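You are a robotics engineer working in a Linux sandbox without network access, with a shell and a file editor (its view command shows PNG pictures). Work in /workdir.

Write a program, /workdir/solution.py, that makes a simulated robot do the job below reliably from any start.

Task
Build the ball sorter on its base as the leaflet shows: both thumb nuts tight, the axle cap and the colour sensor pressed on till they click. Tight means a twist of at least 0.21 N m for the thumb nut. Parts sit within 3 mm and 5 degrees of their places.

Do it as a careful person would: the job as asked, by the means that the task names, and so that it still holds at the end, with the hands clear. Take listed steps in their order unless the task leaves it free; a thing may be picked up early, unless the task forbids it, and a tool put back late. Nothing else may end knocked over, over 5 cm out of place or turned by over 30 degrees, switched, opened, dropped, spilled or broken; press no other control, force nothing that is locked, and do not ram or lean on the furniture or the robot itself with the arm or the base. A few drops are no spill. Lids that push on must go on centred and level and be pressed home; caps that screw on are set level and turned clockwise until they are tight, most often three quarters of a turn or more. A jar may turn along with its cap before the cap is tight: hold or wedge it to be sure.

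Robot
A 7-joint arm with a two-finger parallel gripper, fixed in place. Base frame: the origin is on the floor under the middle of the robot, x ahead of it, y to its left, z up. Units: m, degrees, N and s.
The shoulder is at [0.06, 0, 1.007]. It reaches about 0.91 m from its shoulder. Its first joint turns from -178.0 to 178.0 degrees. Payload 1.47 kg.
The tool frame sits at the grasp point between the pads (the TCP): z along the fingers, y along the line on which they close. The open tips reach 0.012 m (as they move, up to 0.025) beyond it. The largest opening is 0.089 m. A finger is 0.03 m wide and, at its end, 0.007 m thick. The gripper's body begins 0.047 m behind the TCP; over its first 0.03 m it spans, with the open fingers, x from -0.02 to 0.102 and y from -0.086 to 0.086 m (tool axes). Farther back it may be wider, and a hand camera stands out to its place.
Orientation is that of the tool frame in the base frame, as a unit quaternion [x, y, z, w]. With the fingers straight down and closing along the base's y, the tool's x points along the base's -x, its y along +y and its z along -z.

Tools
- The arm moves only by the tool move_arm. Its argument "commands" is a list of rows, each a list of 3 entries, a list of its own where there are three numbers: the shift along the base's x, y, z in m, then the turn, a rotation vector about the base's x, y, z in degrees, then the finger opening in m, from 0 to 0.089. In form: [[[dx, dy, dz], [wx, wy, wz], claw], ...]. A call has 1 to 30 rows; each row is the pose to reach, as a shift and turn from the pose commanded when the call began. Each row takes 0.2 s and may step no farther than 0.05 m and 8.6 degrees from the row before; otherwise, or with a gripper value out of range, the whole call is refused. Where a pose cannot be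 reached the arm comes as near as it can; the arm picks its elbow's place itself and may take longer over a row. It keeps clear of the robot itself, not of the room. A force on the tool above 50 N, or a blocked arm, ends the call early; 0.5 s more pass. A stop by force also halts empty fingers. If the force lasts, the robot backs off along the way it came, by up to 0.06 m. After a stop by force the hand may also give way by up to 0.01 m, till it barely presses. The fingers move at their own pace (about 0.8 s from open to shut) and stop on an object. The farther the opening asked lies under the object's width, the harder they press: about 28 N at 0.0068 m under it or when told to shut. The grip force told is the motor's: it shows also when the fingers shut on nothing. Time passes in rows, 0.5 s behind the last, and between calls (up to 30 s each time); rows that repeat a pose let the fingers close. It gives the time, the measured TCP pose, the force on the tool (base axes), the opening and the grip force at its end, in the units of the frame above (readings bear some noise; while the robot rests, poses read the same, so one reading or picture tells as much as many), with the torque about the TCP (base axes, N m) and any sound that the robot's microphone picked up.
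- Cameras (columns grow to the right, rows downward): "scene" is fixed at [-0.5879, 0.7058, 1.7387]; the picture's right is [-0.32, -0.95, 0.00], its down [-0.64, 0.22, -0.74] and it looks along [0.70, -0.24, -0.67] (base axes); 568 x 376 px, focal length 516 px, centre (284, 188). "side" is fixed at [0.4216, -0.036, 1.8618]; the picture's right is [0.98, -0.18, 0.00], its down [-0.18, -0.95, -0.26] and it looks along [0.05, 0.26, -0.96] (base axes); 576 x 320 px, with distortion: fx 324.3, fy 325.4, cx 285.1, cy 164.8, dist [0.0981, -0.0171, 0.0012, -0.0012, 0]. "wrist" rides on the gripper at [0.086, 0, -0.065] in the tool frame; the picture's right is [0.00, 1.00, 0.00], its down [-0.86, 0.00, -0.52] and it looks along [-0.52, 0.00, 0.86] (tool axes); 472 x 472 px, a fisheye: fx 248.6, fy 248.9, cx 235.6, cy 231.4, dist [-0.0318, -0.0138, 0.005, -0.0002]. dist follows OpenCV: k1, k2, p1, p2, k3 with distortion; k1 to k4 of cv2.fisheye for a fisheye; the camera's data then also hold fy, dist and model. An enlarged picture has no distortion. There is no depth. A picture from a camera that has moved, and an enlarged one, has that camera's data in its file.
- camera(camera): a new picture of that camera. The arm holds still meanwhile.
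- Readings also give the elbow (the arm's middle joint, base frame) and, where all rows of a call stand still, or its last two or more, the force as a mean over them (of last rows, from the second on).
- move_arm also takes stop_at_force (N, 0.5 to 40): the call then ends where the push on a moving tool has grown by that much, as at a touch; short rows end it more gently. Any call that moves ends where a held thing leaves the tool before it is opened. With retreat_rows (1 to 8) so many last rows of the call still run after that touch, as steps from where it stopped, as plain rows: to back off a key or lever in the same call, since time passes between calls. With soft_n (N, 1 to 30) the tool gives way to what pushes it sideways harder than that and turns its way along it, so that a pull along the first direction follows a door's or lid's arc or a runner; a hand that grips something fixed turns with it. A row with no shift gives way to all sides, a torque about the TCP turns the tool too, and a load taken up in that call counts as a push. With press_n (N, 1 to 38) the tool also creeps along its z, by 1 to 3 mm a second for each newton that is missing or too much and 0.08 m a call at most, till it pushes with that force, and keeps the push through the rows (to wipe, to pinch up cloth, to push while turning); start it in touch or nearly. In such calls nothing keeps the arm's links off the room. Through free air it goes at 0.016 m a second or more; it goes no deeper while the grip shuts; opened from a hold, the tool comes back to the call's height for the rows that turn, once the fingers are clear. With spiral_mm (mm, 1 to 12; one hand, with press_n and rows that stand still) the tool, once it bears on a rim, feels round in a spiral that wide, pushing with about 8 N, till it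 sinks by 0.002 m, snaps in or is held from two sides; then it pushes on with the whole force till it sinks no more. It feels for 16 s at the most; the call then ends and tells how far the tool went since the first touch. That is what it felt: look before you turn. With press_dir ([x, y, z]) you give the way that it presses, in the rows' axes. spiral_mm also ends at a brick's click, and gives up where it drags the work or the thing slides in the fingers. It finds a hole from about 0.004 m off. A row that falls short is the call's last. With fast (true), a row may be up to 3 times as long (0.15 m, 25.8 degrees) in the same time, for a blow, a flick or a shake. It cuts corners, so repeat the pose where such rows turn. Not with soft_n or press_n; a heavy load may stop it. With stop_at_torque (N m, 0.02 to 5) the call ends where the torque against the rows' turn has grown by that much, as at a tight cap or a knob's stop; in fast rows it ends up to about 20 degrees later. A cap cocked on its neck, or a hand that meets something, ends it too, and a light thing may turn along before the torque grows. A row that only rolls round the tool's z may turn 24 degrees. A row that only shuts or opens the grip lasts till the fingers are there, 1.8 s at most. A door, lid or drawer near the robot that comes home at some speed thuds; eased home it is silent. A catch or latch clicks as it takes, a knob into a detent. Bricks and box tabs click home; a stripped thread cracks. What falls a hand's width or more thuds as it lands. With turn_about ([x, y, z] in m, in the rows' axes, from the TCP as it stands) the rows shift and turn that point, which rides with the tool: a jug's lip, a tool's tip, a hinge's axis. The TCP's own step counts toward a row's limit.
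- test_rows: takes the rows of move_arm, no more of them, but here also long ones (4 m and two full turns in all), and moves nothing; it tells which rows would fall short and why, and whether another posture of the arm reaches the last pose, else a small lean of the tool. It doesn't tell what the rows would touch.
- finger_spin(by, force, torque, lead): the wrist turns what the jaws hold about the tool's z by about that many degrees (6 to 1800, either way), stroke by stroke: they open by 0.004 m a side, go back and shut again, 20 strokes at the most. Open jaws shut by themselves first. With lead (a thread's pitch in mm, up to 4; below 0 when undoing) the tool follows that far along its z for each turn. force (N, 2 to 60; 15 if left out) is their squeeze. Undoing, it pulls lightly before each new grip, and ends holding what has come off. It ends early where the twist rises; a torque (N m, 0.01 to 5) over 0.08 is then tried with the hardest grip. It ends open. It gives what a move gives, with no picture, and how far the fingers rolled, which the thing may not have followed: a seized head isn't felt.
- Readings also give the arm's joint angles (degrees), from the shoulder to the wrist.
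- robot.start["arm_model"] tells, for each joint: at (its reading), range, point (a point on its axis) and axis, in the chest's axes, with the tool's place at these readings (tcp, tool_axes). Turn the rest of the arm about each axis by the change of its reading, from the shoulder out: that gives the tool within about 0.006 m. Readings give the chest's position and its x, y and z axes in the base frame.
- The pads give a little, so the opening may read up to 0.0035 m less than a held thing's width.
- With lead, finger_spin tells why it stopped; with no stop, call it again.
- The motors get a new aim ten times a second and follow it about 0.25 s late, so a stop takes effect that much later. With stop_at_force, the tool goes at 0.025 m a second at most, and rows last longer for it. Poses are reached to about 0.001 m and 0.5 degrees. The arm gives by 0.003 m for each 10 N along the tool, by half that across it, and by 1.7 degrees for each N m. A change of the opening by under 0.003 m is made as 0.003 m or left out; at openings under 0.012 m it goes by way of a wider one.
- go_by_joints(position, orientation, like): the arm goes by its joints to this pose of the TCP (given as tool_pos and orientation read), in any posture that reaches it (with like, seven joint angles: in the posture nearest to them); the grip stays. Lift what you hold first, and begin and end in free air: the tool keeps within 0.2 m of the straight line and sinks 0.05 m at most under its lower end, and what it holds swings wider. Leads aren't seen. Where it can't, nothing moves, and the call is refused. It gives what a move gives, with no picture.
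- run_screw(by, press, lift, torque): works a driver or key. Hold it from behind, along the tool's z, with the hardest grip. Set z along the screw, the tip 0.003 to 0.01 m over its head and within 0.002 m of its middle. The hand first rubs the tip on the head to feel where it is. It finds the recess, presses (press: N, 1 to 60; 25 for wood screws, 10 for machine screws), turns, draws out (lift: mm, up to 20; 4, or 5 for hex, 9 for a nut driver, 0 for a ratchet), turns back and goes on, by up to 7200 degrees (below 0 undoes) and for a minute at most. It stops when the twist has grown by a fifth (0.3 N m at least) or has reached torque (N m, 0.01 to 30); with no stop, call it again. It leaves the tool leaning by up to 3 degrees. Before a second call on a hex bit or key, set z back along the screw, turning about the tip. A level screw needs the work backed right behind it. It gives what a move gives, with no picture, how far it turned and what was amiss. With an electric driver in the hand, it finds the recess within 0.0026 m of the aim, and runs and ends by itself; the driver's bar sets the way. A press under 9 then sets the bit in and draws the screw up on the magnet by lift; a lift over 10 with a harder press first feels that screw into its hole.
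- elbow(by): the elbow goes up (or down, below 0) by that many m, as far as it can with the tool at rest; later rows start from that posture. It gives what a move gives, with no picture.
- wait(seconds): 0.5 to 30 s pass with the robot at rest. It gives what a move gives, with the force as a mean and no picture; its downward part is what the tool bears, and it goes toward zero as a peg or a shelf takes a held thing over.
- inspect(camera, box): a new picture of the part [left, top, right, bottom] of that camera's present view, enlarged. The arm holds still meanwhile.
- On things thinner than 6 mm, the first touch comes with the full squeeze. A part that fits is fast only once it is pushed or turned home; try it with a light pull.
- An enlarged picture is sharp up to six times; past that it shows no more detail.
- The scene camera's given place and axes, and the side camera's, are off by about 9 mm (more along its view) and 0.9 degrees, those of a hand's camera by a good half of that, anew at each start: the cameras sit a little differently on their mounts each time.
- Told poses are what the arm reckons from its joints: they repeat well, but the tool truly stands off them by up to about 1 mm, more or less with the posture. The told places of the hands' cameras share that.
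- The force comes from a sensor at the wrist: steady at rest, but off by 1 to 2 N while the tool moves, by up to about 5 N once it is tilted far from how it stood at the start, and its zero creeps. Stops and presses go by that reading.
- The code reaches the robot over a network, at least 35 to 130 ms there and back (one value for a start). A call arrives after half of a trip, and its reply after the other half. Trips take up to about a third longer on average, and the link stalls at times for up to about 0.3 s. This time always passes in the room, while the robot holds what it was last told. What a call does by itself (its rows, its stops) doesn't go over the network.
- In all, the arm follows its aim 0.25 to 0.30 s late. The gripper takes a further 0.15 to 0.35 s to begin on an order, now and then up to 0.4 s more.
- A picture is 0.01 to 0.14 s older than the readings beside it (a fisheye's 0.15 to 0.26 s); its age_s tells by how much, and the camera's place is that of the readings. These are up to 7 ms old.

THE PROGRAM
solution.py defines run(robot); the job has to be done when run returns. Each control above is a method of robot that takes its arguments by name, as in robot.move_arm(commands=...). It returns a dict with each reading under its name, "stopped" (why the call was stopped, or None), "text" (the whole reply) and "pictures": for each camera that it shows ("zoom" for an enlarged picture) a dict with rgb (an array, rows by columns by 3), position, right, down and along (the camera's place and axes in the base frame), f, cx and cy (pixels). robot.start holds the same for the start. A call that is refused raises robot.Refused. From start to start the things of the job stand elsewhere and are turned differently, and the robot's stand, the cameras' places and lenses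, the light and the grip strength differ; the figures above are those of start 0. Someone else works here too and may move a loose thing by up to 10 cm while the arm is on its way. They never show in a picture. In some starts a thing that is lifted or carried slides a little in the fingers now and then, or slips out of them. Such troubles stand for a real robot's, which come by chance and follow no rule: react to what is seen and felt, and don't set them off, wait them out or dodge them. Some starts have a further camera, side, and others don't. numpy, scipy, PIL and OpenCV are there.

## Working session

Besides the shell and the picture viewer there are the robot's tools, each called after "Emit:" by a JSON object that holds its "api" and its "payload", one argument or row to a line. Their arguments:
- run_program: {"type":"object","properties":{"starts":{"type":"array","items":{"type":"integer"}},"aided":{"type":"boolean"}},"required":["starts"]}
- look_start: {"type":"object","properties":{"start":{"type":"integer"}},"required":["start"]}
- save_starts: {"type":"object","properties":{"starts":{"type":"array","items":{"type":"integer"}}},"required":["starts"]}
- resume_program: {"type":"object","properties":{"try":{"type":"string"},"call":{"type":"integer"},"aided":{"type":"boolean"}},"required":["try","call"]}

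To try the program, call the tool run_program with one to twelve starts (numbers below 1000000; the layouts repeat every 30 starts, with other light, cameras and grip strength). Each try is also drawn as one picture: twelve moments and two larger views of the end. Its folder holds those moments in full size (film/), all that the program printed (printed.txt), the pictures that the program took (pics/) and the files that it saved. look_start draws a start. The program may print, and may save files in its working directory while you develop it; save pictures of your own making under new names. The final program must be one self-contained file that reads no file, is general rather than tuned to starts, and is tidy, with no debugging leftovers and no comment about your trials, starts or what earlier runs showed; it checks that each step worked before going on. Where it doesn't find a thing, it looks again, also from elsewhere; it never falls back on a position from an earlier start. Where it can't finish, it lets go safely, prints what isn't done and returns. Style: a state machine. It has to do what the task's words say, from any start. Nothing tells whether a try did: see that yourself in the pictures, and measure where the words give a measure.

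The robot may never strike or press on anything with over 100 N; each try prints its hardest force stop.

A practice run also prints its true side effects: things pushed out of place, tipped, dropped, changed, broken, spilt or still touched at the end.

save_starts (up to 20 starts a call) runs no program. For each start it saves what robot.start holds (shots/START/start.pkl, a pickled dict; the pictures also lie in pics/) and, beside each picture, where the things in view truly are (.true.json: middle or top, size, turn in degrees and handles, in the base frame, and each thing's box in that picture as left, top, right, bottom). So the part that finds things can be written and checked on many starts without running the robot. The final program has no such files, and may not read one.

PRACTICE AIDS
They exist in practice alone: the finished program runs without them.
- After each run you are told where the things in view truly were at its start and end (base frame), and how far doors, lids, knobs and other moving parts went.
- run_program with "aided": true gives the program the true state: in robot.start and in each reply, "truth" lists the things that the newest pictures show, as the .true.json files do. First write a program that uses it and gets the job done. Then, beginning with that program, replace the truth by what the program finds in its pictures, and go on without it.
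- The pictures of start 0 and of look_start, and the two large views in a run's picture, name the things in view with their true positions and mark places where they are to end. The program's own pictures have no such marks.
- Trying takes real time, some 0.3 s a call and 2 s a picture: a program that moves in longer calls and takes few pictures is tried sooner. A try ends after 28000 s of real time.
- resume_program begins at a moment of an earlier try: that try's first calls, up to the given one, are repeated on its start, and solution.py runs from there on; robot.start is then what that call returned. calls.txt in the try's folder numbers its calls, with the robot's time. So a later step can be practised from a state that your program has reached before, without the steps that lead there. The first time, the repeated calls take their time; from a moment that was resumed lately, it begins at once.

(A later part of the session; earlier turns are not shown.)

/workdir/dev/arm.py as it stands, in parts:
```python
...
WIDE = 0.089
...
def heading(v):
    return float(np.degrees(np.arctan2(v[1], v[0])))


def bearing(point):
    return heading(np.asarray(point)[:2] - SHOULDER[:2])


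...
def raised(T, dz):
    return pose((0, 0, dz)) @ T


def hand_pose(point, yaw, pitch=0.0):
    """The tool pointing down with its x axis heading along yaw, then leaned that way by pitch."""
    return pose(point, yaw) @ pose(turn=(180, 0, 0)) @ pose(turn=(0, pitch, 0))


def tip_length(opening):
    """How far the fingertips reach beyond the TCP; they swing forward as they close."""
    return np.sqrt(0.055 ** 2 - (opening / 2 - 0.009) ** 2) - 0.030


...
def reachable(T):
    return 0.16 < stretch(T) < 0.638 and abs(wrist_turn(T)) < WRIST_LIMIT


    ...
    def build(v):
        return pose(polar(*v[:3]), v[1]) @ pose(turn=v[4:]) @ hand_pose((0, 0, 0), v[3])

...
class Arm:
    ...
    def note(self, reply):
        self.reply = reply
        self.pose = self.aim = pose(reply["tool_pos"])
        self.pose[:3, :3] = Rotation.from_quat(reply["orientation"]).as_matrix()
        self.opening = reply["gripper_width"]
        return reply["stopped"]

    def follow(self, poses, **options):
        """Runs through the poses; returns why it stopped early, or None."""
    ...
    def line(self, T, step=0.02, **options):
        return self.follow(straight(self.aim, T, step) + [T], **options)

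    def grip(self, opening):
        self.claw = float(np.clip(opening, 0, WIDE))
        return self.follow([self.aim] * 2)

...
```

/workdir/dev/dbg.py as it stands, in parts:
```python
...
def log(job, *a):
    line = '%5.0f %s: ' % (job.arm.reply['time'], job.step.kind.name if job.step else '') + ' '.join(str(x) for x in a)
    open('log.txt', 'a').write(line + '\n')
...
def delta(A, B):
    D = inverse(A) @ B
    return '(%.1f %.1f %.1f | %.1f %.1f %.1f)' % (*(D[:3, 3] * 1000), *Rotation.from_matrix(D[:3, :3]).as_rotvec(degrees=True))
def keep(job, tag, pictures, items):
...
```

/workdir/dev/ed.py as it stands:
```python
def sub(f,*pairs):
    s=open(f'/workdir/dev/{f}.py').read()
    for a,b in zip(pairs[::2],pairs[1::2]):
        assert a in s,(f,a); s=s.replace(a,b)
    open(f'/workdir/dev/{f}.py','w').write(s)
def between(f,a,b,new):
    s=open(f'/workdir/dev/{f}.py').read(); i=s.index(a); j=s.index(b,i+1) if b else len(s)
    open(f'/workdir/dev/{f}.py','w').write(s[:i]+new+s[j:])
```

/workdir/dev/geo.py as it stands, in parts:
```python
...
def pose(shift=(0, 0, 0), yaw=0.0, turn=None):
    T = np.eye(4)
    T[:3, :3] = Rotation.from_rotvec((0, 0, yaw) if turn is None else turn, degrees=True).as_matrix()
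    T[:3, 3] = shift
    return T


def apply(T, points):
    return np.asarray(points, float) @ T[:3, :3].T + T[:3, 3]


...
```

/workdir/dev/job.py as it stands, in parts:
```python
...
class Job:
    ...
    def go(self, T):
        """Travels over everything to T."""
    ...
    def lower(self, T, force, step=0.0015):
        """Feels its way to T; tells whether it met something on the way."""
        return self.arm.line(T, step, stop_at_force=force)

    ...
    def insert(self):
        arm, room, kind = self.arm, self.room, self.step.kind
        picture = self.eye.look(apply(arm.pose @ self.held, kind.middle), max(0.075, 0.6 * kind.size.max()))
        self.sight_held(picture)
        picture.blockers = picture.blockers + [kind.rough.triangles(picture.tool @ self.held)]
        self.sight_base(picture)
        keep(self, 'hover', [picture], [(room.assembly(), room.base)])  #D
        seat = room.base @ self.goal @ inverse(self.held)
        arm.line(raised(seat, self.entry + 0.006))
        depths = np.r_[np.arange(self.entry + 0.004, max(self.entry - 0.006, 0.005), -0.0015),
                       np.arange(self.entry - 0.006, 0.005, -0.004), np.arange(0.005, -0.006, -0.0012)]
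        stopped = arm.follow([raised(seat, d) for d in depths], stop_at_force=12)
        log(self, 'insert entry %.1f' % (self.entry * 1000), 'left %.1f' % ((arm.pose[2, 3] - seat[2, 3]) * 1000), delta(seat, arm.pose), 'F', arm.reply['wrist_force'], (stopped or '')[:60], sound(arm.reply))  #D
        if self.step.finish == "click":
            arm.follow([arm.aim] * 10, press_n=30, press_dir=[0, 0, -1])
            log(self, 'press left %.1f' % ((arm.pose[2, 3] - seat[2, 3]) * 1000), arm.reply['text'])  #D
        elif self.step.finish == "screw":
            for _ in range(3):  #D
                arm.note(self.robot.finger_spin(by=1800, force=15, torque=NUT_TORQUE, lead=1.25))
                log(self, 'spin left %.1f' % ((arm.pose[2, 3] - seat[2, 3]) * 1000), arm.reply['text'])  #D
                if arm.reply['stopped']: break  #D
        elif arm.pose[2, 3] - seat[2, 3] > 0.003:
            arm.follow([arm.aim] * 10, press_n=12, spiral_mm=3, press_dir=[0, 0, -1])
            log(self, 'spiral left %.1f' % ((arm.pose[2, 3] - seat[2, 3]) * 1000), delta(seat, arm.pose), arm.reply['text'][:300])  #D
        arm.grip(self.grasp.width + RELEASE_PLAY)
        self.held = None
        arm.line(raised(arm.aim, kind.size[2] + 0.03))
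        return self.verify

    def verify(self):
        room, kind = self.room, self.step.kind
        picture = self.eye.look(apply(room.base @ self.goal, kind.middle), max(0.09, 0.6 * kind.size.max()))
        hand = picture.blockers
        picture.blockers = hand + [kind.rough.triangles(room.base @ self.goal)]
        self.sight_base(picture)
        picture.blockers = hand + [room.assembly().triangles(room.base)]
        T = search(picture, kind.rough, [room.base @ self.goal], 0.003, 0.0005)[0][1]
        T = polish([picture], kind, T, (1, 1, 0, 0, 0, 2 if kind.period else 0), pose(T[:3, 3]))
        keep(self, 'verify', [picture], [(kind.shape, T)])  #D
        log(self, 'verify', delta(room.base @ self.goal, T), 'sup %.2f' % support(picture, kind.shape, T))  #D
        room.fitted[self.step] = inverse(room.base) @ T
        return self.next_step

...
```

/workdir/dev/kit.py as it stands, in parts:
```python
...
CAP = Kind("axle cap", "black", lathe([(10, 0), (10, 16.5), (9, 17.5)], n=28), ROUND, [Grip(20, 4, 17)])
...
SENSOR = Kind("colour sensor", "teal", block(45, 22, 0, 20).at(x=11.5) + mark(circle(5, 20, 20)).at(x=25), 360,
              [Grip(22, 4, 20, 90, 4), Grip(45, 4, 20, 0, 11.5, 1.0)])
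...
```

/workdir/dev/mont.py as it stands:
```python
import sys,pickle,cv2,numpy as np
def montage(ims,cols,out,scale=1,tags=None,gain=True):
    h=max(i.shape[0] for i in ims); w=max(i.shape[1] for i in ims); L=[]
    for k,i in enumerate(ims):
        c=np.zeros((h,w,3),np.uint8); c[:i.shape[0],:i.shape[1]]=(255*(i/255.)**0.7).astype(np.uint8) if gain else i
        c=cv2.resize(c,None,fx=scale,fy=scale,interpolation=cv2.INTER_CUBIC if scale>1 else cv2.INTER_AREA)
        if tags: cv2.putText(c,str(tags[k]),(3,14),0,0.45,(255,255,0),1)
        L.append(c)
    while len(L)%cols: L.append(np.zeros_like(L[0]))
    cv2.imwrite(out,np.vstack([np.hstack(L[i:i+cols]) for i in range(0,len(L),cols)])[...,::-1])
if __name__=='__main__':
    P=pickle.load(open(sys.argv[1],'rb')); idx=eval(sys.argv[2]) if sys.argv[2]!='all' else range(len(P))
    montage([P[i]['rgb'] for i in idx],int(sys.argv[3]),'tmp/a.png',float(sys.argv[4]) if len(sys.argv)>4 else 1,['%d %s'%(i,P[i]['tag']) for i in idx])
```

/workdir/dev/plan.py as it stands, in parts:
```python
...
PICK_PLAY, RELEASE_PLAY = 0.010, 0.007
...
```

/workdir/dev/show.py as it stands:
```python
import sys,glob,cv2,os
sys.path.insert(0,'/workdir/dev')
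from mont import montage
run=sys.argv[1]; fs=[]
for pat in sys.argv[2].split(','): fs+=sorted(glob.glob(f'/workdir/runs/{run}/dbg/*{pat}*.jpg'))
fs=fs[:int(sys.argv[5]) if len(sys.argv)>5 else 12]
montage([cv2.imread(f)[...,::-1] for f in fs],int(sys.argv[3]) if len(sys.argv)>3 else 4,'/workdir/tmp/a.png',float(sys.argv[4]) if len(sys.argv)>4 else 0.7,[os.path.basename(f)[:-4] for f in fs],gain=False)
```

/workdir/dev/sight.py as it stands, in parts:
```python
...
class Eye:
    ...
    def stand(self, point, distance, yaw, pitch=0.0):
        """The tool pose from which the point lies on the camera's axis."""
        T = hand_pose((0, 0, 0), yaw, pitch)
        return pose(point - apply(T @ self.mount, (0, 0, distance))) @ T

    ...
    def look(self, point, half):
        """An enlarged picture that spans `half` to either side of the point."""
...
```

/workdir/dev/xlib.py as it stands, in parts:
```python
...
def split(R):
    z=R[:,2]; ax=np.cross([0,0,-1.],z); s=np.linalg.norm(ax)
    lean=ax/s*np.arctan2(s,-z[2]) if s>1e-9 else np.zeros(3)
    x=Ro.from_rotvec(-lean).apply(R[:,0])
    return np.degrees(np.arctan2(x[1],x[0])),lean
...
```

```bash
cd /workdir && ls runs/017_start18 | head -50; cat runs/017_start18/log.txt | cut -c1-220 | tail -120; nproc; free -g
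```

```text
calls.txt
dbg
film
film.png
log.txt
pics
printed.txt
solution.py
state00.pkl
state01.pkl
state02.pkl
state03.pkl
state04.pkl
state05.pkl
state06.pkl
state07.pkl
state08.pkl
state09.pkl
state10.pkl
state11.pkl
state12.pkl
state13.pkl
state14.pkl
state15.pkl
state16.pkl
state17.pkl
state18.pkl
state19.pkl
state20.pkl
  821 thumb nut: insert entry 15.5 left 6.5 (-0.1 -0.0 -6.5 | 0.1 -0.0 0.1) F [-0.1, -0.2, 0.3] stopped in row 15: the force on the tool changed by as much  []
  886 thumb nut: spin left 2.4 time: 886.1
tool_pos: [0.5148, -0.2168, 0.8558]
orientation: [0.094, 0.996, -0.001, 0.005]
wrist_force: [0.3, -0.5, 0.3]
mean force: [0.84, -0.86, 0.02]
ft_torque: [0.08, 0.06, 0.01]
gripper_width: 0.0444
gripper_force: 0.1
joint angles: [6.7, 16.7, -33.8, 118.7, 12.8, 47.4, 156.2]
elbow: [0.1891, -0.0139, 1.2749]
chest position: [-0.0001, -0.0, 1.0069]
chest axes: [[1.0, 0.0, 0.0], [0.0, 1.0, 0.0], [0.0, 0.0, 1.0]]
fingers rolled: 1060.0
strokes: 7
  948 thumb nut: spin left -1.1 time: 947.9
tool_pos: [0.515, -0.2176, 0.8523]
orientation: [0.098, 0.995, -0.006, 0.002]
wrist_force: [0.3, -0.4, 0.3]
mean force: [-0.01, -0.47, 0.19]
ft_torque: [0.05, 0.06, 0.01]
gripper_width: 0.0444
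gripper_force: 0.0
joint angles: [6.9, 17.3, -33.9, 118.7, 12.3, 47.0, 157.0]
elbow: [0.1911, -0.014, 1.2738]
chest position: [-0.0001, -0.0, 1.0069]
chest axes: [[1.0, 0.0, 0.0], [0.0, 1.0, 0.0], [0.0, 0.0, 1.0]]
fingers rolled: 900.0
strokes: 6
  983 thumb nut: spin left -2.9 time: 982.6
tool_pos: [0.5148, -0.2179, 0.8505]
orientation: [0.999, -0.048, 0.005, 0.003]
wrist_force: [0.2, -0.4, 0.0]
mean force: [0.0, -0.37, 0.02]
ft_torque: [0.04, 0.04, 0.01]
gripper_width: 0.0444
gripper_force: 0.0
joint angles: [-16.7, 14.7, -9.3, 119.2, 3.2, 45.6, -22.3]
elbow: [0.1769, -0.0439, 1.2772]
chest position: [-0.0001, -0.0, 1.0069]
chest axes: [[1.0, 0.0, 0.0], [0.0, 1.0, 0.0], [0.0, 0.0, 1.0]]
fingers rolled: 231.0
strokes: 4
stopped: the twist at the wrist rose to the torque asked for
  985 thumb nut: base (0.4 0.2 -0.3 | 0.0 0.0 -0.0) sup 0.72
  985 thumb nut: verify (-0.1 -0.0 0.0 | 0.0 0.0 0.0) sup 0.61
  994 pocket disc: at [0.5049 0.1779 0.7536] yaw 27.3 [('pocket disc', 0.69)]
 1003 pocket disc: grasp cost 0.3 lean 0 pre (-0.7 0.4 0.0 | 0.0 0.0 -0.0) sup 0.83
 1007 pocket disc: width 0.0231 (-0.1 -0.3 0.1 | 0.1 -0.0 0.3)
 1013 pocket disc: held (0.3 1.0 -0.2 | -0.0 0.0 -0.2) sup 0.86
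 1013 pocket disc: base (-0.1 -0.1 -0.5 | 0.0 0.0 -0.0) sup 0.71
 1020 pocket disc: insert entry 38.5 left 0.8 (0.4 0.1 -0.8 | -0.1 -0.1 -0.0) F [-0.5, -0.2, 0.1] stopped in row 24: the force on the tool changed by as much  []
 1023 pocket disc: base (-0.2 -0.1 0.4 | 0.0 0.0 0.0) sup 0.71
 1023 pocket disc: verify (0.1 -0.2 0.0 | 0.0 0.0 -0.1) sup 0.81
 1032 axle cap: at [ 0.6819 -0.3885  0.7484] yaw 0.0 [('axle cap', 0.43)]
 1039 axle cap: grasp cost 1.7 lean 8 pre (0.5 -0.2 0.0 | 0.0 0.0 0.0) sup 0.45
 1043 axle cap: width 0.0196 (-0.1 0.1 0.2 | -0.3 -0.1 -0.1)
 1049 axle cap: held (0.5 1.1 0.0 | 0.0 0.1 0.0) sup 0.49
 1049 axle cap: base (-0.0 0.1 0.0 | 0.0 0.0 -0.0) sup 0.75
 1056 axle cap: insert entry 10.0 left 0.6 (0.8 0.4 -0.5 | 0.1 0.4 -0.1) F [-0.3, -0.6, -1.2] stopped in row 17: the force on the tool changed by as much  []
 1058 axle cap: press left -5.0 time: 1058.2
tool_pos: [0.5146, -0.12, 0.8765]
orientation: [0.989, -0.13, 0.074, 0.007]
wrist_force: [-11.1, 1.9, 29.6]
mean force: [-9.41, 1.41, 23.15]
ft_torque: [0.06, 0.35, 0.02]
gripper_width: 0.0196
gripper_force: 27.7
joint angles: [-4.6, 2.2, -10.3, 133.1, 1.2, 36.3, -0.8]
elbow: [0.122, -0.014, 1.2979]
joints allow a turn about the tool's z of: [170.0, -170.0]
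chest position: [-0.0007, 0.0002, 1.0069]
chest axes: [[1.0, 0.0, 0.0008], [0.0, 1.0, -0.0002], [-0.0008, 0.0002, 1.0]]
 1062 axle cap: base (0.1 0.1 0.3 | 0.0 0.0 -0.0) sup 0.77
 1062 axle cap: verify (-0.1 -0.5 0.0 | 0.0 0.0 0.0) sup 0.49
 1070 sensor bracket: at [ 0.6596 -0.0372  0.7596] yaw 151.9 [('sensor bracket', 0.66)]
 1075 sensor bracket: grasp cost 1.6 lean 0 pre (-0.2 0.0 0.0 | 0.0 0.0 0.0) sup 0.80
 1080 sensor bracket: width 0.0220 (-0.0 -0.2 0.3 | 0.1 -0.1 -0.1)
 1085 sensor bracket: held (-0.9 1.0 -0.0 | -0.0 0.2 0.0) sup 0.63
 1085 sensor bracket: base (-0.1 -0.1 -0.3 | 0.0 0.0 0.0) sup 0.66
 1091 sensor bracket: insert entry 15.0 left -0.5 (-0.7 0.1 0.5 | -0.1 0.0 0.2) F [-0.4, 0.3, 1.0] stopped in row 18: the force on the tool changed by as much  []
 1094 sensor bracket: base (-0.1 0.1 -0.0 | 0.0 0.0 -0.0) sup 0.71
 1094 sensor bracket: verify (-0.5 0.4 0.0 | 0.0 0.0 -0.3) sup 0.75
 1104 colour sensor: at [0.6392 0.127  0.7496] yaw -153.5 [('colour sensor', 0.63)]
 1108 colour sensor: grasp cost 0.3 lean 0 pre (-0.0 -0.1 0.0 | 0.0 0.0 0.2) sup 0.67
 1113 colour sensor: width 0.0220 (0.1 0.4 -0.9 | 0.0 0.0 -0.0)
 1118 colour sensor: held (-0.4 0.9 0.0 | 0.0 0.3 -0.0) sup 0.74
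 1118 colour sensor: base (-0.0 0.2 -0.1 | 0.0 0.0 0.0) sup 0.69
 1124 colour sensor: insert entry 10.0 left 6.9 (-0.8 -0.3 -6.9 | 0.1 -0.0 -0.2) F [-0.1, 0.4, 0.1] stopped in row 14: the force on the tool changed by as much  []
 1126 colour sensor: press left 5.7 time: 1126.4
tool_pos: [0.5679, -0.1558, 0.8874]
orientation: [0.953, -0.302, 0.001, -0.002]
wrist_force: [-13.5, 5.5, 29.1]
mean force: [-12.11, 4.47, 24.89]
ft_torque: [0.15, 0.47, -0.01]
gripper_width: 0.022
gripper_force: 27.9
joint angles: [-5.5, 16.9, -12.7, 109.6, 4.9, 54.0, 14.6]
elbow: [0.1929, -0.0241, 1.272]
joints allow a turn about the tool's z of: [190.0, -200.0]
chest position: [-0.0006, 0.0001, 1.007]
chest axes: [[1.0, 0.0, 0.0009], [0.0, 1.0, -0.0003], [-0.0009, 0.0003, 1.0]]
 1130 colour sensor: base (-0.2 -0.0 0.1 | 0.0 0.0 -0.0) sup 0.70
 1130 colour sensor: verify (0.9 -0.4 0.0 | 0.0 0.0 -0.3) sup 0.80
 1139 feed tube: at [ 0.3716 -0.3177  0.7626] yaw 133.7 [('feed tube', 0.65)]
 1144 feed tube: grasp cost 0.4 lean 0 pre (-0.1 0.1 0.0 | 0.0 0.0 -0.0) sup 0.83
 1150 feed tube: width 0.0220 (0.0 0.1 0.0 | 0.2 0.1 0.0)
 1157 feed tube: held (-1.1 0.9 -0.0 | -0.0 -0.2 -0.0) sup 0.73
 1157 feed tube: base (0.3 -0.1 -0.3 | 0.0 0.0 0.0) sup 0.66
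 1163 feed tube: insert entry 15.0 left -0.4 (0.1 0.7 0.4 | 0.1 -0.1 0.1) F [-4.0, 0.2, 10.0]  []
 1167 feed tube: base (0.2 0.2 0.1 | 0.0 0.0 0.0) sup 0.69
 1167 feed tube: verify (-0.5 -0.3 0.0 | 0.0 0.0 -0.0) sup 0.75
 1177 hopper: at [0.5093 0.3185 0.7606] yaw 0.0 [('hopper', 0.73)]
 1182 hopper: grasp cost 0.0 lean 0 pre (0.3 -0.2 0.0 | 0.0 0.0 0.0) sup 0.65
 1187 hopper: width 0.0557 (0.5 -0.2 -0.8 | -0.1 -0.1 0.1)
 1193 hopper: held (-0.1 1.0 -0.1 | 0.0 -0.5 -0.0) sup 0.64
 1193 hopper: base (-0.3 -0.5 -0.1 | 0.0 0.0 -0.0) sup 0.60
 1200 hopper: insert entry 14.0 left 1.6 (0.5 0.3 -1.6 | 0.2 0.4 -0.2) F [0.2, -0.3, 0.7] stopped in row 18: the force on the tool changed by as much  []
 1203 hopper: base (-0.0 0.2 0.2 | 0.0 0.0 -0.0) sup 0.66
 1203 hopper: verify (-1.2 -4.3 0.0 | 0.0 0.0 -0.0) sup 0.46
2
               total        used        free      shared  buff/cache   available
Mem:               3           0           3           0           0           3
Swap:              0           0           0
```

```bash
cd /workdir && tail -90 runs/017_start18/calls.txt | cut -c1-260; cat runs/017_start18/printed.txt | head; grep -il "click" -r runs/*/calls.txt | head
```

```text
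399 1055.6 s move_arm
400 1058.2 s move_arm
401 1060.5 s move_arm
402 1061.9 s move_arm
403 1061.9 s inspect
404 1064.7 s move_arm
405 1066.8 s move_arm
406 1066.8 s inspect
407 1069.0 s move_arm
408 1070.0 s move_arm
409 1070.0 s inspect
410 1074.0 s move_arm
411 1075.0 s move_arm
412 1075.0 s inspect
413 1078.5 s move_arm
414 1080.1 s move_arm
415 1081.6 s move_arm
416 1082.9 s move_arm
417 1085.1 s move_arm
418 1085.2 s inspect
419 1087.0 s move_arm
420 1091.4 s move_arm
421 1092.6 s move_arm
422 1094.3 s move_arm
423 1094.3 s inspect
424 1097.3 s move_arm
425 1100.3 s move_arm
426 1100.3 s inspect
427 1102.5 s move_arm
428 1103.5 s move_arm
429 1103.5 s inspect
430 1107.1 s move_arm
431 1108.3 s move_arm
432 1108.3 s inspect
433 1111.0 s move_arm
434 1112.6 s move_arm
435 1114.2 s move_arm
436 1115.1 s move_arm
437 1118.1 s move_arm
438 1118.2 s inspect
439 1120.5 s move_arm
440 1123.8 s move_arm
441 1126.4 s move_arm
442 1128.6 s move_arm
443 1130.0 s move_arm
444 1130.1 s inspect
445 1133.1 s move_arm
446 1135.9 s move_arm
447 1136.0 s inspect
448 1138.1 s move_arm
449 1139.1 s move_arm
450 1139.2 s inspect
451 1142.9 s move_arm
452 1144.4 s move_arm
453 1144.4 s inspect
454 1148.1 s move_arm
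455 1149.5 s move_arm
456 1151.0 s move_arm
457 1152.0 s move_arm
458 1155.6 s move_arm
459 1156.8 s move_arm
460 1156.8 s inspect
461 1159.0 s move_arm
462 1163.3 s move_arm
463 1165.5 s move_arm
464 1167.2 s move_arm
465 1167.2 s inspect
466 1170.4 s move_arm
467 1173.8 s move_arm
468 1173.9 s inspect
469 1176.0 s move_arm
470 1177.1 s move_arm
471 1177.1 s inspect
472 1180.7 s move_arm
473 1181.9 s move_arm
474 1182.0 s inspect
475 1184.7 s move_arm
476 1186.8 s move_arm
477 1188.4 s move_arm
478 1189.4 s move_arm
479 1193.2 s move_arm
480 1193.2 s inspect
481 1195.9 s move_arm
482 1200.3 s move_arm
483 1201.7 s move_arm
484 1203.3 s move_arm
485 1203.4 s inspect
486 1206.0 s move_arm
487 1208.0 s move_arm
488 1208.1 s inspect
```

```bash
cd /workdir && ls runs/002_start1/pics runs/004_start1/pics | head -40; ls tmp | head -80; ls runs/017_start18/film
```

```text
runs/002_start1/pics:
000_scene.json
000_scene.png
000_side.json
000_side.png
000_wrist.json
000_wrist.png

runs/004_start1/pics:
000_scene.json
000_scene.png
000_side.json
000_side.png
000_wrist.json
000_wrist.png
001_zoom.json
001_zoom.png
002_zoom.json
002_zoom.png
003_zoom.json
003_zoom.png
004_zoom.json
004_zoom.png
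005_zoom.json
005_zoom.png
006_zoom.json
006_zoom.png
007_zoom.json
007_zoom.png
a.png
c1.py
corr1.pkl
f1.py
f2.py
f3.py
far.py
g.py
lf.py
m0.png
m1.png
m1.py
m2.png
m2.py
m3.py
o1
o2
ortho.py
p1.py
v1.py
v2.py
00_0s.png
01_44s.png
02_71s.png
03_130s.png
04_185s.png
05_235s.png
06_329s.png
07_411s.png
08_567s.png
09_948s.png
10_1056s.png
11_1208s.png
```

```bash
cd /workdir && cat > tmp/e1.py <<'E'
import sys; sys.path.insert(0,'dev')
from ed import *
sub('arm',"""        self.reply = reply
""","""        self.reply = reply
        unusual(reply)  #D
""")
open('dev/dbg.py','a').write('''
def unusual(r):
    std = ('time', 'tool_pos', 'orientation', 'wrist_force', 'mean force', 'ft_torque', 'gripper_', 'joint', 'elbow', 'chest', 'stopped in row', 'fingers rolled', 'strokes')
    L = [l for l in r.get('text', '').split('\\n') if l.strip() and not l.startswith(std)]
    if L: open('log.txt', 'a').write('%5.0f    ! %s\\n' % (r['time'], ' / '.join(L)[:400]))
''')
between('job','''        if self.step.finish == "click":''','''        elif self.step.finish == "screw":''','''        if self.step.finish == "click":
            log(self, list(arm.reply.keys()))  #D
            keep(self, 'before', [self.eye.look(apply(arm.pose @ self.held, kind.middle), 0.04)], [])  #D
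            arm.grip(self.grasp.width + RELEASE_PLAY)
            self.held = None
            arm.line(raised(arm.aim, kind.size[2] + 0.03))
            G = room.base @ self.goal
            def side():
                self.go(self.eye.stand(apply(G, (0, 0, 0.005)), 0.16, bearing(G[:3, 3]), 75))
                keep(self, 'side', [self.eye.look(apply(G, (0, 0, 0.005)), 0.04)], [(kind.shape, G)])
            side()
            top = hand_pose(apply(G, (0, 0, kind.size[2] + tip_length(0))), heading(G[:, 0]) + 90 if kind is SENSOR else bearing(G[:3, 3]))
            if not reachable(top): top = top @ pose(yaw=180)
            self.go(raised(top, 0.03))
            arm.grip(0)
            self.lower(raised(top, -0.004), 3)
            log(self, 'touch', delta(top, arm.pose), arm.reply['wrist_force'])
            for f in (8, 14, 20, 26, 32, 38):
                arm.follow([arm.aim] * 6, press_n=f)
                log(self, 'press', f, delta(top, arm.pose), arm.reply['wrist_force'])
            arm.line(raised(top, 0.03))
            self.lower(raised(top, -0.004), 3)
            log(self, 'touch', delta(top, arm.pose), arm.reply['wrist_force'])
            arm.line(raised(top, 0.03))
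            arm.grip(WIDE)
            side()
            room.fitted[self.step] = self.goal
            return self.next_step if kind is CAP else None
''')
E
cp dev/job.py tmp/job_v1.py; python3 tmp/e1.py && python3 dev/build.py resume 017_start18 15
```

```text
time 1023.0
['380 1023.0 s move_arm', '381 1023.0 s inspect']
```

Emit:
{"api": "resume_program", "payload": {
  "try": "017_start18",
  "call": 381
}}

```text
start 18: the program ran to its end; ended at 1218 s after 145 calls; force stops 0; side effects: none; picture: runs/018_start18/film.png
truly, at the start (base frame, m): motor middle [0.311, 0.121, 0.763], turned 126.0 degrees; small gear middle [0.299, -0.099, 0.75], turned -91.0 degrees; large gear middle [0.392, 0.126, 0.761], turned -85.0 degrees; chute middle [0.675, 0.058, 0.769], turned -155.0 degrees; catch cup middle [0.381, -0.41, 0.754], turned -47.0 degrees; chute middle [0.394, 0.293, 0.769], turned -138.0 degrees; catch cup middle [0.48, -0.605, 0.754], turned 7.0 degrees; chute middle [0.578, 0.056, 0.769], turned 124.0 degrees; catch cup middle [0.299, -0.182, 0.754], turned -92.0 degrees; pillar middle [0.314, 0.308, 0.771], turned -48.0 degrees; pillar middle [0.427, 0.065, 0.771], turned 59.0 degrees; deck plate middle [0.554, -0.421, 0.765], turned -96.0 degrees; pocket disc middle [0.505, 0.179, 0.754], turned 162.0 degrees; feed tube middle [0.373, -0.318, 0.763], turned 134.0 degrees; hopper middle [0.51, 0.319, 0.761], turned 85.0 degrees; sensor bracket middle [0.661, -0.037, 0.76], turned 152.0 degrees
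truly, at the end (base frame, m): motor middle [0.558, -0.12, 0.775], turned 90.0 degrees; small gear middle [0.558, -0.12, 0.791], turned -72.0 degrees; large gear middle [0.515, -0.12, 0.802], turned -109.0 degrees; chute middle [0.472, -0.069, 0.781], turned 130.0 degrees; catch cup middle [0.435, -0.024, 0.766], turned -27.0 degrees; chute middle [0.448, -0.12, 0.781], turned 180.0 degrees; catch cup middle [0.39, -0.12, 0.766], turned 67.0 degrees; chute middle [0.472, -0.171, 0.781], turned -130.0 degrees; catch cup middle [0.435, -0.215, 0.766], turned -175.0 degrees; pillar middle [0.515, -0.218, 0.783], turned -123.0 degrees; pillar middle [0.515, -0.022, 0.783], turned 45.0 degrees; deck plate middle [0.526, -0.119, 0.825], turned -90.0 degrees; pocket disc middle [0.515, -0.12, 0.837], turned 170.0 degrees; feed tube middle [0.373, -0.318, 0.763], turned 134.0 degrees; hopper middle [0.51, 0.319, 0.761], turned 85.0 degrees; sensor bracket middle [0.661, -0.037, 0.76], turned 152.0 degrees
Not done: sensor bracket it would not go in
```

```bash
cd /workdir; cut -c1-260 runs/018_start18/log.txt; python3 dev/show.py 018_start18 before,side,locate 4 0.7 8
```

```text
 1023    ! 1.84 times; it has an f, cx and cy of its own
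 1031 axle cap: at [ 0.6819 -0.3886  0.7484] yaw 0.0 [('axle cap', 0.41)]
 1038 axle cap: grasp cost 1.7 lean 8 pre (0.2 -0.7 0.0 | 0.0 0.0 0.0) sup 0.44
 1042 axle cap: width 0.0196 (-0.0 -0.5 0.1 | 0.1 0.2 -0.4)
 1047 axle cap: held (0.1 1.1 0.0 | 0.0 0.1 -0.0) sup 0.52
 1047 axle cap: base (0.1 -0.1 -0.1 | 0.0 0.0 -0.0) sup 0.75
 1054    ! heard: snap
 1054 axle cap: insert entry 10.0 left 0.5 (0.8 0.2 -0.4 | 0.1 0.4 0.1) F [-0.2, -0.3, -0.5] stopped in row 17: the force on the tool changed by as much  []
 1054 axle cap: ['stopped', 'text', 'time', 'tool_pos', 'orientation', 'wrist_force', 'ft_torque', 'gripper_width', 'gripper_force', 'joint angles', 'elbow', "joints allow a turn about the tool's z of", 'chest position', 'chest axes', 'heard', 'stopped in row 
 1074 axle cap: touch (-0.2 0.0 -0.5 | -0.0 -0.1 -0.1) [0.5, 0.1, 0.4]
 1076 axle cap: press 8 (-0.2 0.1 -0.5 | 0.1 -0.0 -0.1) [-0.3, 1.0, 8.0]
 1078 axle cap: press 14 (0.0 0.1 -0.4 | 0.1 0.1 -0.1) [-0.8, 1.5, 13.3]
 1079 axle cap: press 20 (0.2 0.2 -0.3 | 0.1 0.2 -0.1) [-1.8, 2.1, 20.8]
 1081 axle cap: press 26 (0.3 0.1 -0.3 | 0.2 0.4 0.0) [-1.0, 1.6, 26.3]
 1083 axle cap: press 32 (0.4 0.2 -0.3 | 0.2 0.4 -0.1) [-2.0, 2.0, 31.9]
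 1085 axle cap: press 38 (0.4 0.3 -0.2 | 0.1 0.5 0.0) [-2.8, 2.7, 37.6]
 1088 axle cap: touch (0.6 -0.7 -0.8 | 0.2 -0.3 -0.1) [-0.3, -0.6, 0.9]
 1102    ! out of reach, approached as far as the arm can: row 5 (row 5: the arm is stretched; short by 0.017 m and 6.0 degrees)
 1103    ! out of reach, approached as far as the arm can: row 1 (row 1: the arm is stretched; short by 0.023 m and 6.0 degrees)
 1103 sensor bracket: at [ 0.6597 -0.0372  0.7596] yaw 151.9 [('sensor bracket', 0.65)]
 1107    ! out of reach, approached as far as the arm can: row 2 (row 2: joint 6 at its end (1 is at the shoulder); short by 0.001 m and 5.0 degrees)
 1108    ! out of reach, approached as far as the arm can: row 1 (row 1: joint 6 at its end (1 is at the shoulder); short by 0.018 m and 5.0 degrees)
 1108 sensor bracket: grasp cost 1.6 lean 0 pre (0.7 -1.4 0.0 | 0.0 0.0 0.1) sup 0.74
 1109    ! out of reach, approached as far as the arm can: row 1 (row 1: joint 6 at its end (1 is at the shoulder); short by 0.009 m and 2.0 degrees)
 1111 sensor bracket: width 0.0000 (-0.8 2.9 -129.6 | 2.2 9.3 -19.1)
 1113    ! out of reach, approached as far as the arm can: row 1 (row 1: joint 6 at its end (1 is at the shoulder); short by 0.01 m and 3.0 degrees)
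 1114    ! out of reach, approached as far as the arm can: row 1 (row 1: joint 6 at its end (1 is at the shoulder); short by 0.007 m and 0.0 degrees)
 1115    ! out of reach, approached as far as the arm can: row 1 (row 1: joint 6 at its end (1 is at the shoulder); short by 0.004 m and 0.0 degrees)
 1116    ! out of reach, approached as far as the arm can: row 2 (row 2: joint 6 at its end (1 is at the shoulder); short by 0.017 m and 6.0 degrees)
 1117    ! out of reach, approached as far as the arm can: row 1 (row 1: joint 6 at its end (1 is at the shoulder); short by 0.02 m and 6.0 degrees)
 1117 sensor bracket: at [ 0.6597 -0.0373  0.7596] yaw 152.0 [('sensor bracket', 0.62)]
 1121    ! out of reach, approached as far as the arm can: row 2 (row 2: joint 6 at its end (1 is at the shoulder); short by 0.002 m and 4.0 degrees)
 1122    ! out of reach, approached as far as the arm can: row 1 (row 1: joint 6 at its end (1 is at the shoulder); short by 0.021 m and 6.0 degrees)
 1122 sensor bracket: grasp cost 1.6 lean 0 pre (-0.2 -0.0 0.0 | 0.0 0.0 0.0) sup 0.70
 1123    ! out of reach, approached as far as the arm can: row 1 (row 1: joint 6, 7 at its end (1 is at the shoulder); short by 0.02 m and 4.0 degrees)
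 1125 sensor bracket: width 0.0000 (-6.9 3.6 -119.8 | 2.1 7.4 -14.4)
 1127    ! out of reach, approached as far as the arm can: row 1 (row 1: joint 6, 7 at its end (1 is at the shoulder); short by 0.009 m and 2.0 degrees)
 1133    ! out of reach, approached as far as the arm can: row 5 (row 5: the arm is stretched; short by 0.018 m and 6.0 degrees)
 1134    ! out of reach, approached as far as the arm can: row 1 (row 1: the arm is stretched; short by 0.024 m and 6.0 degrees)
 1134 sensor bracket: at [ 0.6598 -0.0374  0.7596] yaw 152.0 [('sensor bracket', 0.64)]
 1137    ! out of reach, approached as far as the arm can: row 2 (row 2: joint 6 at its end (1 is at the shoulder); short by 0.001 m and 5.0 degrees)
 1138    ! out of reach, approached as far as the arm can: row 1 (row 1: joint 6 at its end (1 is at the shoulder); short by 0.017 m and 5.0 degrees)
 1138 sensor bracket: grasp cost 1.6 lean 0 pre (0.2 0.3 0.0 | 0.0 0.0 0.0) sup 0.72
 1139    ! out of reach, approached as far as the arm can: row 1 (row 1: joint 6 at its end (1 is at the shoulder); short by 0.017 m and 4.0 degrees)
 1141 sensor bracket: width 0.0000 (-1.2 0.7 -137.9 | 2.4 10.1 -20.5)
 1143    ! out of reach, approached as far as the arm can: row 1 (row 1: joint 6 at its end (1 is at the shoulder); short by 0.009 m and 2.0 degrees)
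 1145    ! out of reach, approached as far as the arm can: row 1 (row 1: joint 6 at its end (1 is at the shoulder); short by 0.007 m and 0.0 degrees)
 1146    ! out of reach, approached as far as the arm can: row 1 (row 1: joint 6 at its end (1 is at the shoulder); short by 0.005 m and 0.0 degrees)
 1147    ! out of reach, approached as far as the arm can: row 2 (row 2: joint 6 at its end (1 is at the shoulder); short by 0.017 m and 6.0 degrees)
 1148    ! out of reach, approached as far as the arm can: row 1 (row 1: joint 6 at its end (1 is at the shoulder); short by 0.021 m and 6.0 degrees)
 1148 sensor bracket: at [ 0.6597 -0.0373  0.7596] yaw 152.0 [('sensor bracket', 0.61)]
 1152    ! out of reach, approached as far as the arm can: row 2 (row 2: joint 6 at its end (1 is at the shoulder); short by 0.002 m and 5.0 degrees)
 1153    ! out of reach, approached as far as the arm can: row 1 (row 1: joint 6 at its end (1 is at the shoulder); short by 0.021 m and 6.0 degrees)
 1153 sensor bracket: grasp cost 1.6 lean 0 pre (-0.0 -0.5 0.0 | 0.0 0.0 0.2) sup 0.71
 1154    ! out of reach, approached as far as the arm can: row 1 (row 1: joint 6 at its end (1 is at the shoulder); short by 0.021 m and 4.0 degrees)
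 1155 sensor bracket: width 0.0000 (-7.8 4.5 -123.6 | 1.7 7.5 -14.8)
 1158    ! out of reach, approached as far as the arm can: row 1 (row 1: joint 6, 7 at its end (1 is at the shoulder); short by 0.01 m and 2.0 degrees)
 1164    ! out of reach, approached as far as the arm can: row 5 (row 5: the arm is stretched; short by 0.018 m and 6.0 degrees)
 1165    ! out of reach, approached as far as the arm can: row 1 (row 1: the arm is stretched; short by 0.023 m and 6.0 degrees)
 1165 sensor bracket: at [ 0.6599 -0.0373  0.7596] yaw 151.9 [('sensor bracket', 0.63)]
 1168    ! out of reach, approached as far as the arm can: row 2 (row 2: joint 6 at its end (1 is at the shoulder); short by 0.001 m and 4.0 degrees)
 1168    ! out of reach, approached as far as the arm can: row 1 (row 1: joint 6 at its end (1 is at the shoulder); short by 0.017 m and 5.0 degrees)
 1168 sensor bracket: grasp cost 1.6 lean 0 pre (-0.4 0.8 0.0 | 0.0 0.0 0.0) sup 0.73
 1170    ! out of reach, approached as far as the arm can: row 1 (row 1: joint 6 at its end (1 is at the shoulder); short by 0.018 m and 4.0 degrees)
 1171 sensor bracket: width 0.0000 (-2.3 0.5 -137.5 | 2.2 9.9 -20.1)
 1174    ! out of reach, approached as far as the arm can: row 1 (row 1: joint 6 at its end (1 is at the shoulder); short by 0.009 m and 2.0 degrees)
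 1176    ! out of reach, approached as far as the arm can: row 1 (row 1: joint 6 at its end (1 is at the shoulder); short by 0.006 m and 0.0 degrees)
 1176    ! out of reach, approached as far as the arm can: row 1 (row 1: joint 6 at its end (1 is at the shoulder); short by 0.004 m and 0.0 degrees)
 1178    ! out of reach, approached as far as the arm can: row 2 (row 2: joint 6 at its end (1 is at the shoulder); short by 0.018 m and 6.0 degrees)
 1178    ! out of reach, approached as far as the arm can: row 1 (row 1: joint 6 at its end (1 is at the shoulder); short by 0.022 m and 6.0 degrees)
 1178 sensor bracket: at [ 0.6595 -0.0374  0.7596] yaw 152.0 [('sensor bracket', 0.62)]
 1182    ! out of reach, approached as far as the arm can: row 2 (row 2: joint 6 at its end (1 is at the shoulder); short by 0.003 m and 4.0 degrees)
 1183    ! out of reach, approached as far as the arm can: row 1 (row 1: joint 6 at its end (1 is at the shoulder); short by 0.022 m and 6.0 degrees)
 1183 sensor bracket: grasp cost 1.3 lean 0 pre (-0.4 0.0 0.0 | 0.0 0.0 -0.4) sup 0.70
 1184    ! out of reach, approached as far as the arm can: row 1 (row 1: joint 6, 7 at its end (1 is at the shoulder); short by 0.021 m and 4.0 degrees)
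 1186 sensor bracket: width 0.0000 (-7.3 3.3 -124.4 | 1.7 7.6 -15.3)
 1188    ! out of reach, approached as far as the arm can: row 1 (row 1: joint 6, 7 at its end (1 is at the shoulder); short by 0.009 m and 2.0 degrees)
 1193    ! out of reach, approached as far as the arm can: row 5 (row 5: the arm is stretched; short by 0.018 m and 6.0 degrees)
 1194    ! out of reach, approached as far as the arm can: row 1 (row 1: the arm is stretched; short by 0.023 m and 6.0 degrees)
 1194 sensor bracket: at [ 0.6598 -0.0372  0.7596] yaw 151.9 [('sensor bracket', 0.61)]
 1198    ! out of reach, approached as far as the arm can: row 2 (row 2: joint 6 at its end (1 is at the shoulder); short by 0.001 m and 4.0 degrees)
 1199    ! out of reach, approached as far as the arm can: row 1 (row 1: joint 6 at its end (1 is at the shoulder); short by 0.014 m and 4.0 degrees)
 1199 sensor bracket: grasp cost 1.6 lean 0 pre (0.0 0.0 0.0 | 0.0 0.0 0.1) sup 0.73
 1200    ! out of reach, approached as far as the arm can: row 1 (row 1: joint 6 at its end (1 is at the shoulder); short by 0.017 m and 4.0 degrees)
 1202 sensor bracket: width 0.0000 (-2.0 1.3 -135.1 | 2.2 9.7 -19.7)
 1204    ! out of reach, approached as far as the arm can: row 1 (row 1: joint 6 at its end (1 is at the shoulder); short by 0.008 m and 2.0 degrees)
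 1206    ! out of reach, approached as far as the arm can: row 1 (row 1: joint 6 at its end (1 is at the shoulder); short by 0.007 m and 0.0 degrees)
 1207    ! out of reach, approached as far as the arm can: row 1 (row 1: joint 6 at its end (1 is at the shoulder); short by 0.004 m and 0.0 degrees)
 1208    ! out of reach, approached as far as the arm can: row 2 (row 2: joint 6 at its end (1 is at the shoulder); short by 0.017 m and 6.0 degrees)
 1209    ! out of reach, approached as far as the arm can: row 1 (row 1: joint 6 at its end (1 is at the shoulder); short by 0.021 m and 6.0 degrees)
 1209 sensor bracket: at [ 0.6595 -0.0374  0.7596] yaw 152.0 [('sensor bracket', 0.6)]
 1212    ! out of reach, approached as far as the arm can: row 2 (row 2: joint 6 at its end (1 is at the shoulder); short by 0.002 m and 4.0 degrees)
 1213    ! out of reach, approached as far as the arm can: row 1 (row 1: joint 6 at its end (1 is at the shoulder); short by 0.021 m and 6.0 degrees)
 1213 sensor bracket: grasp cost 1.6 lean 0 pre (-0.2 0.1 0.0 | 0.0 0.0 0.1) sup 0.67
 1214    ! out of reach, approached as far as the arm can: row 1 (row 1: joint 6, 7 at its end (1 is at the shoulder); short by 0.021 m and 4.0 degrees)
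 1216 sensor bracket: width 0.0000 (-7.6 3.1 -122.9 | 1.8 7.6 -14.4)
 1218    ! out of reach, approached as far as the arm can: row 1 (row 1: joint 6, 7 at its end (1 is at the shoulder); short by 0.009 m and 2.0 degrees)
```

View /workdir/tmp/a.png

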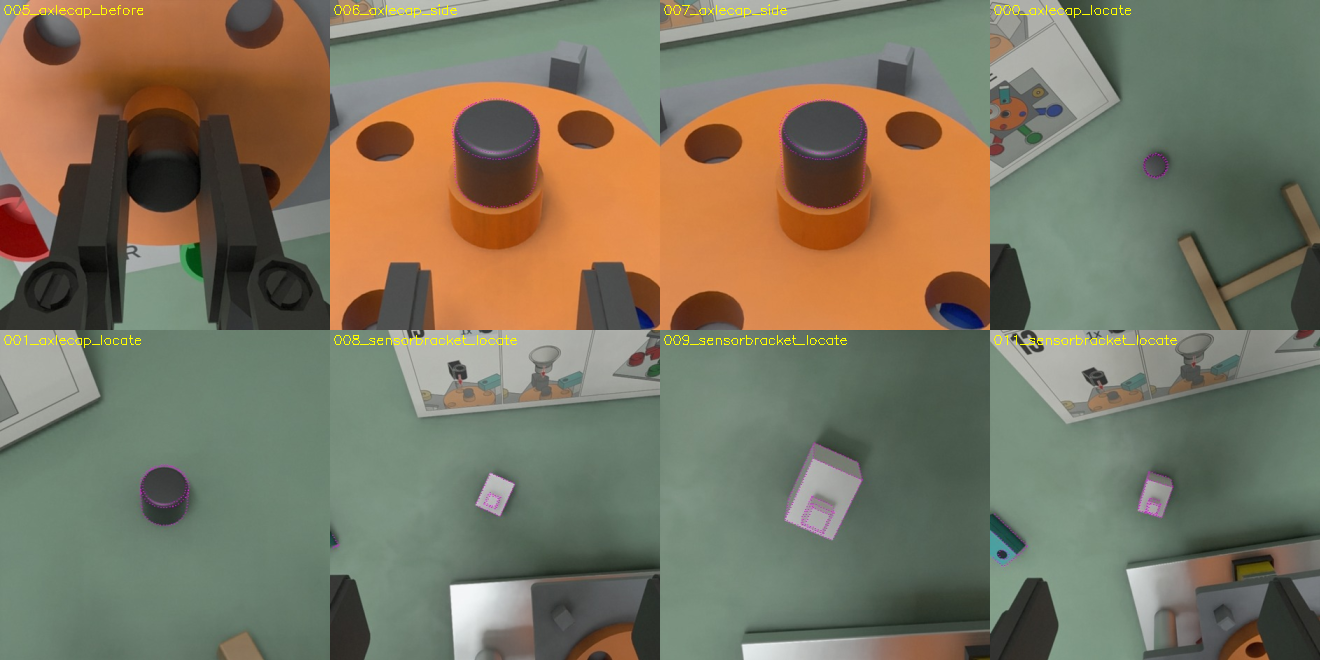

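```bash
cd /workdir
cp tmp/job_v1.py dev/job.py
python3 - <<'E'
import pickle,json,numpy as np
s=pickle.load(open('shots/0/start.pkl','rb'))
m=s['arm_model']
print(m if not isinstance(m,dict) else {k:v for k,v in m.items()})
print(open('shots/0/pics/000_scene.true.json').read()[:900])
E
grep -n "deck\|chute\|cup" runs/017_start18/log.txt | cut -c1-200 | grep -v " base \| at \[" | head -50; python3 dev/show.py 017_start18 hopper_verify,hopper_held,feedtube_verify,coloursensor_verify 4 0.7 8
```

```text
{'at': [-95.96, -44.54, 60.62, 116.51, 37.67, 89.45, 135.26], 'range': [[-175.0, 175.0], [-116.0, 118.0], [-175.0, 175.0], [-3.0, 181.0], [-175.0, 175.0], [-95.0, 178.0], [-175.0, 175.0]], 'point': [[0.06, 0.0, 0.0], [0.06, 0.0, 0.0], [0.0814, 0.2044, 0.2088], [0.1249, 0.1814, 0.2269], [0.4021, -0.0264, 0.2848], [0.4021, -0.0264, 0.2848], [0.456, -0.0799, 0.1877]], 'axis': [[0.0, 0.0, 1.0], [0.9946, -0.1039, 0.0], [0.0729, 0.6976, 0.7128], [0.5526, 0.5667, -0.6112], [0.7105, -0.7037, -0.0101], [0.7037, 0.7105, -0.0001], [-0.0005, 0.0004, -1.0]], 'slides': [False, False, False, False, False, False, False], 'tcp': [0.4559, -0.0798, 0.0379], 'tool_axes': [[-1.0, -0.0003, 0.0005], [-0.0003, 1.0, 0.0004], [-0.0005, 0.0004, -1.0]]}
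{"time_s": 0.0, "things": [{"name": "motor", "centre": [0.515, 0.475, 0.763], "size": [0.032, 0.032, 0.046], "yaw": -130.0, "tilt": 0, "foot_top_z": [0.74, 0.786], "box": [229, 161, 244, 178]}, {"name": "small gear", "centre": [0.058, 0.597, 0.75], "size": [0.029, 0.029, 0.02], "yaw": -27.0, "tilt": 0, "foot_top_z": [0.74, 0.76], "box": [229, 306, 244, 321]}, {"name": "large gear", "centre": [0.166, 0.562, 0.761], "size": [0.054, 0.054, 0.042], "yaw": 113.0, "tilt": 0, "foot_top_z": [0.74, 0.782], "box": [227, 260, 251, 283]}, {"name": "chute", "centre": [0.103, 0.47, 0.769], "size": [0.067, 0.024, 0.058], "yaw": 80.0, "tilt": 0, "foot_top_z": [0.74, 0.798], "box": [269, 263, 299, 289]}, {"name": "catch cup", "centre": [0.514, 0.121, 0.754], "size": [0.044, 0.044, 0.028], "yaw": 80.0, "tilt": 0, "foot_top_z": [0.74, 0.768], "box": [342, 138, 357, 154]}, {"name": "chute", "centre": [0.258
29:  236 red chute: grasp cost 2.1 lean 0 pre (0.1 0.6 0.0 | 0.0 0.0 0.0) sup 0.82
30:  240 red chute: width 0.0240 (-0.2 0.7 -0.1 | 0.0 -0.1 0.0)
31:  248 red chute: held (-0.0 1.0 0.0 | -0.0 0.1 0.1) sup 0.75
33:  254 red chute: insert entry 15.0 left 0.6 (-0.1 -0.2 -0.6 | -0.0 0.1 0.0) F [-0.4, 0.3, 0.3] stopped in row 19: the force on the tool changed by as much  []
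35:  257 red chute: verify (-0.8 -0.1 0.0 | 0.0 0.0 -0.2) sup 0.68
37:  272 green chute: grasp cost 1.3 lean 8 pre (0.1 0.1 0.0 | 0.0 0.0 0.1) sup 0.72
38:  277 green chute: width 0.0240 (0.3 -0.1 -0.0 | -0.1 0.1 -0.2)
39:  284 green chute: held (-0.4 1.1 -0.0 | 0.0 -0.3 0.1) sup 0.53
41:  291 green chute: insert entry 15.0 left -0.3 (0.4 -0.2 0.2 | 0.1 -0.1 0.2) F [0.0, 0.4, 0.6] stopped in row 19: the force on the tool changed by as much  []
43:  294 green chute: verify (-0.9 -0.3 0.0 | 0.0 0.0 -0.3) sup 0.73
45:  310 blue chute: grasp cost 2.4 lean 0 pre (0.1 0.1 0.0 | 0.0 0.0 -0.0) sup 0.74
46:  315 blue chute: width 0.0240 (-0.2 0.5 0.3 | 0.1 -0.1 0.2)
47:  323 blue chute: held (-1.2 1.0 -0.0 | -0.0 -0.2 0.1) sup 0.77
49:  330 blue chute: insert entry 15.0 left 0.0 (0.4 0.8 -0.0 | 0.1 0.1 -0.1) F [0.3, 0.0, 0.8] stopped in row 18: the force on the tool changed by as much  []
51:  333 blue chute: verify (-0.6 0.0 0.0 | 0.0 0.0 0.1) sup 0.68
53:  349 red cup: grasp cost 0.3 lean 0 pre (-7.4 1.6 0.0 | 0.0 0.0 0.0) sup 0.04
54:  356 red cup: not there
56:  370 red cup: grasp cost 0.3 lean 0 pre (0.1 -0.2 0.0 | 0.0 0.0 0.0) sup 0.76
57:  374 red cup: width 0.0436 (-0.1 -0.2 0.1 | -0.1 0.1 0.0)
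58:  382 red cup: held (-1.7 1.0 0.0 | 0.0 -0.2 0.0) sup 0.68
60:  389 red cup: insert entry 41.8 left 0.7 (-1.2 -0.1 -0.7 | -0.1 0.1 0.1) F [-0.8, 0.1, 1.7] stopped in row 25: the force on the tool changed by as much  []
62:  392 red cup: verify (0.1 0.0 0.0 | 0.0 0.0 0.0) sup 0.78
64:  408 green cup: grasp cost 1.5 lean 8 pre (0.1 -0.1 0.0 | 0.0 0.0 0.0) sup 0.72
65:  413 green cup: width 0.0436 (-0.1 -0.0 -0.4 | 0.1 0.2 -0.2)
66:  422 green cup: held (-0.9 1.0 0.0 | -0.0 -0.2 -0.0) sup 0.69
68:  429 green cup: insert entry 41.8 left -0.2 (0.2 0.7 0.3 | -0.1 -0.2 0.0) F [-0.1, 0.0, 1.5] stopped in row 25: the force on the tool changed by as much  []
70:  432 green cup: verify (-0.2 -0.6 0.0 | 0.0 0.0 -0.0) sup 0.74
72:  444 blue cup: grasp cost 0.4 lean 0 pre (-0.2 -0.4 0.0 | 0.0 0.0 0.0) sup 0.69
73:  449 blue cup: width 0.0429 (0.2 -0.5 0.2 | -0.1 0.0 -0.1)
74:  457 blue cup: held (-0.7 1.0 0.0 | 0.0 -0.0 0.0) sup 0.65
76:  464 blue cup: insert entry 41.8 left 2.5 (-1.2 0.6 -2.5 | 0.5 0.1 -0.2) F [1.5, 1.3, 0.8] stopped in row 24: the force on the tool changed by as much  []
78:  467 blue cup: verify (-0.4 -0.1 0.0 | 0.0 0.0 -0.0) sup 0.77
96:  567 deck plate: grasp cost 0.5 lean 0 pre (0.5 0.7 0.9 | 0.1 -0.1 -0.0) sup 0.75
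97:  572 deck plate: width 0.0440 (-0.0 0.3 -0.5 | -0.1 -0.1 -0.1)
98:  578 deck plate: held (-2.2 1.3 0.0 | -0.0 0.3 0.0) sup 0.63
100:  583 deck plate: insert entry 47.0 left 22.9 (-0.9 -0.8 -22.9 | -0.1 -0.2 -0.3) F [-0.7, 0.4, -1.3] stopped in row 16: the force on the tool changed by as much  []
101:  592 deck plate: spiral left 0.6 (-2.7 -0.7 -0.6 | -0.1 0.3 -0.3) time: 591.5
112:  594 deck plate: verify (-0.5 0.7 0.0 | 0.0 0.0 0.0) sup 0.68
```

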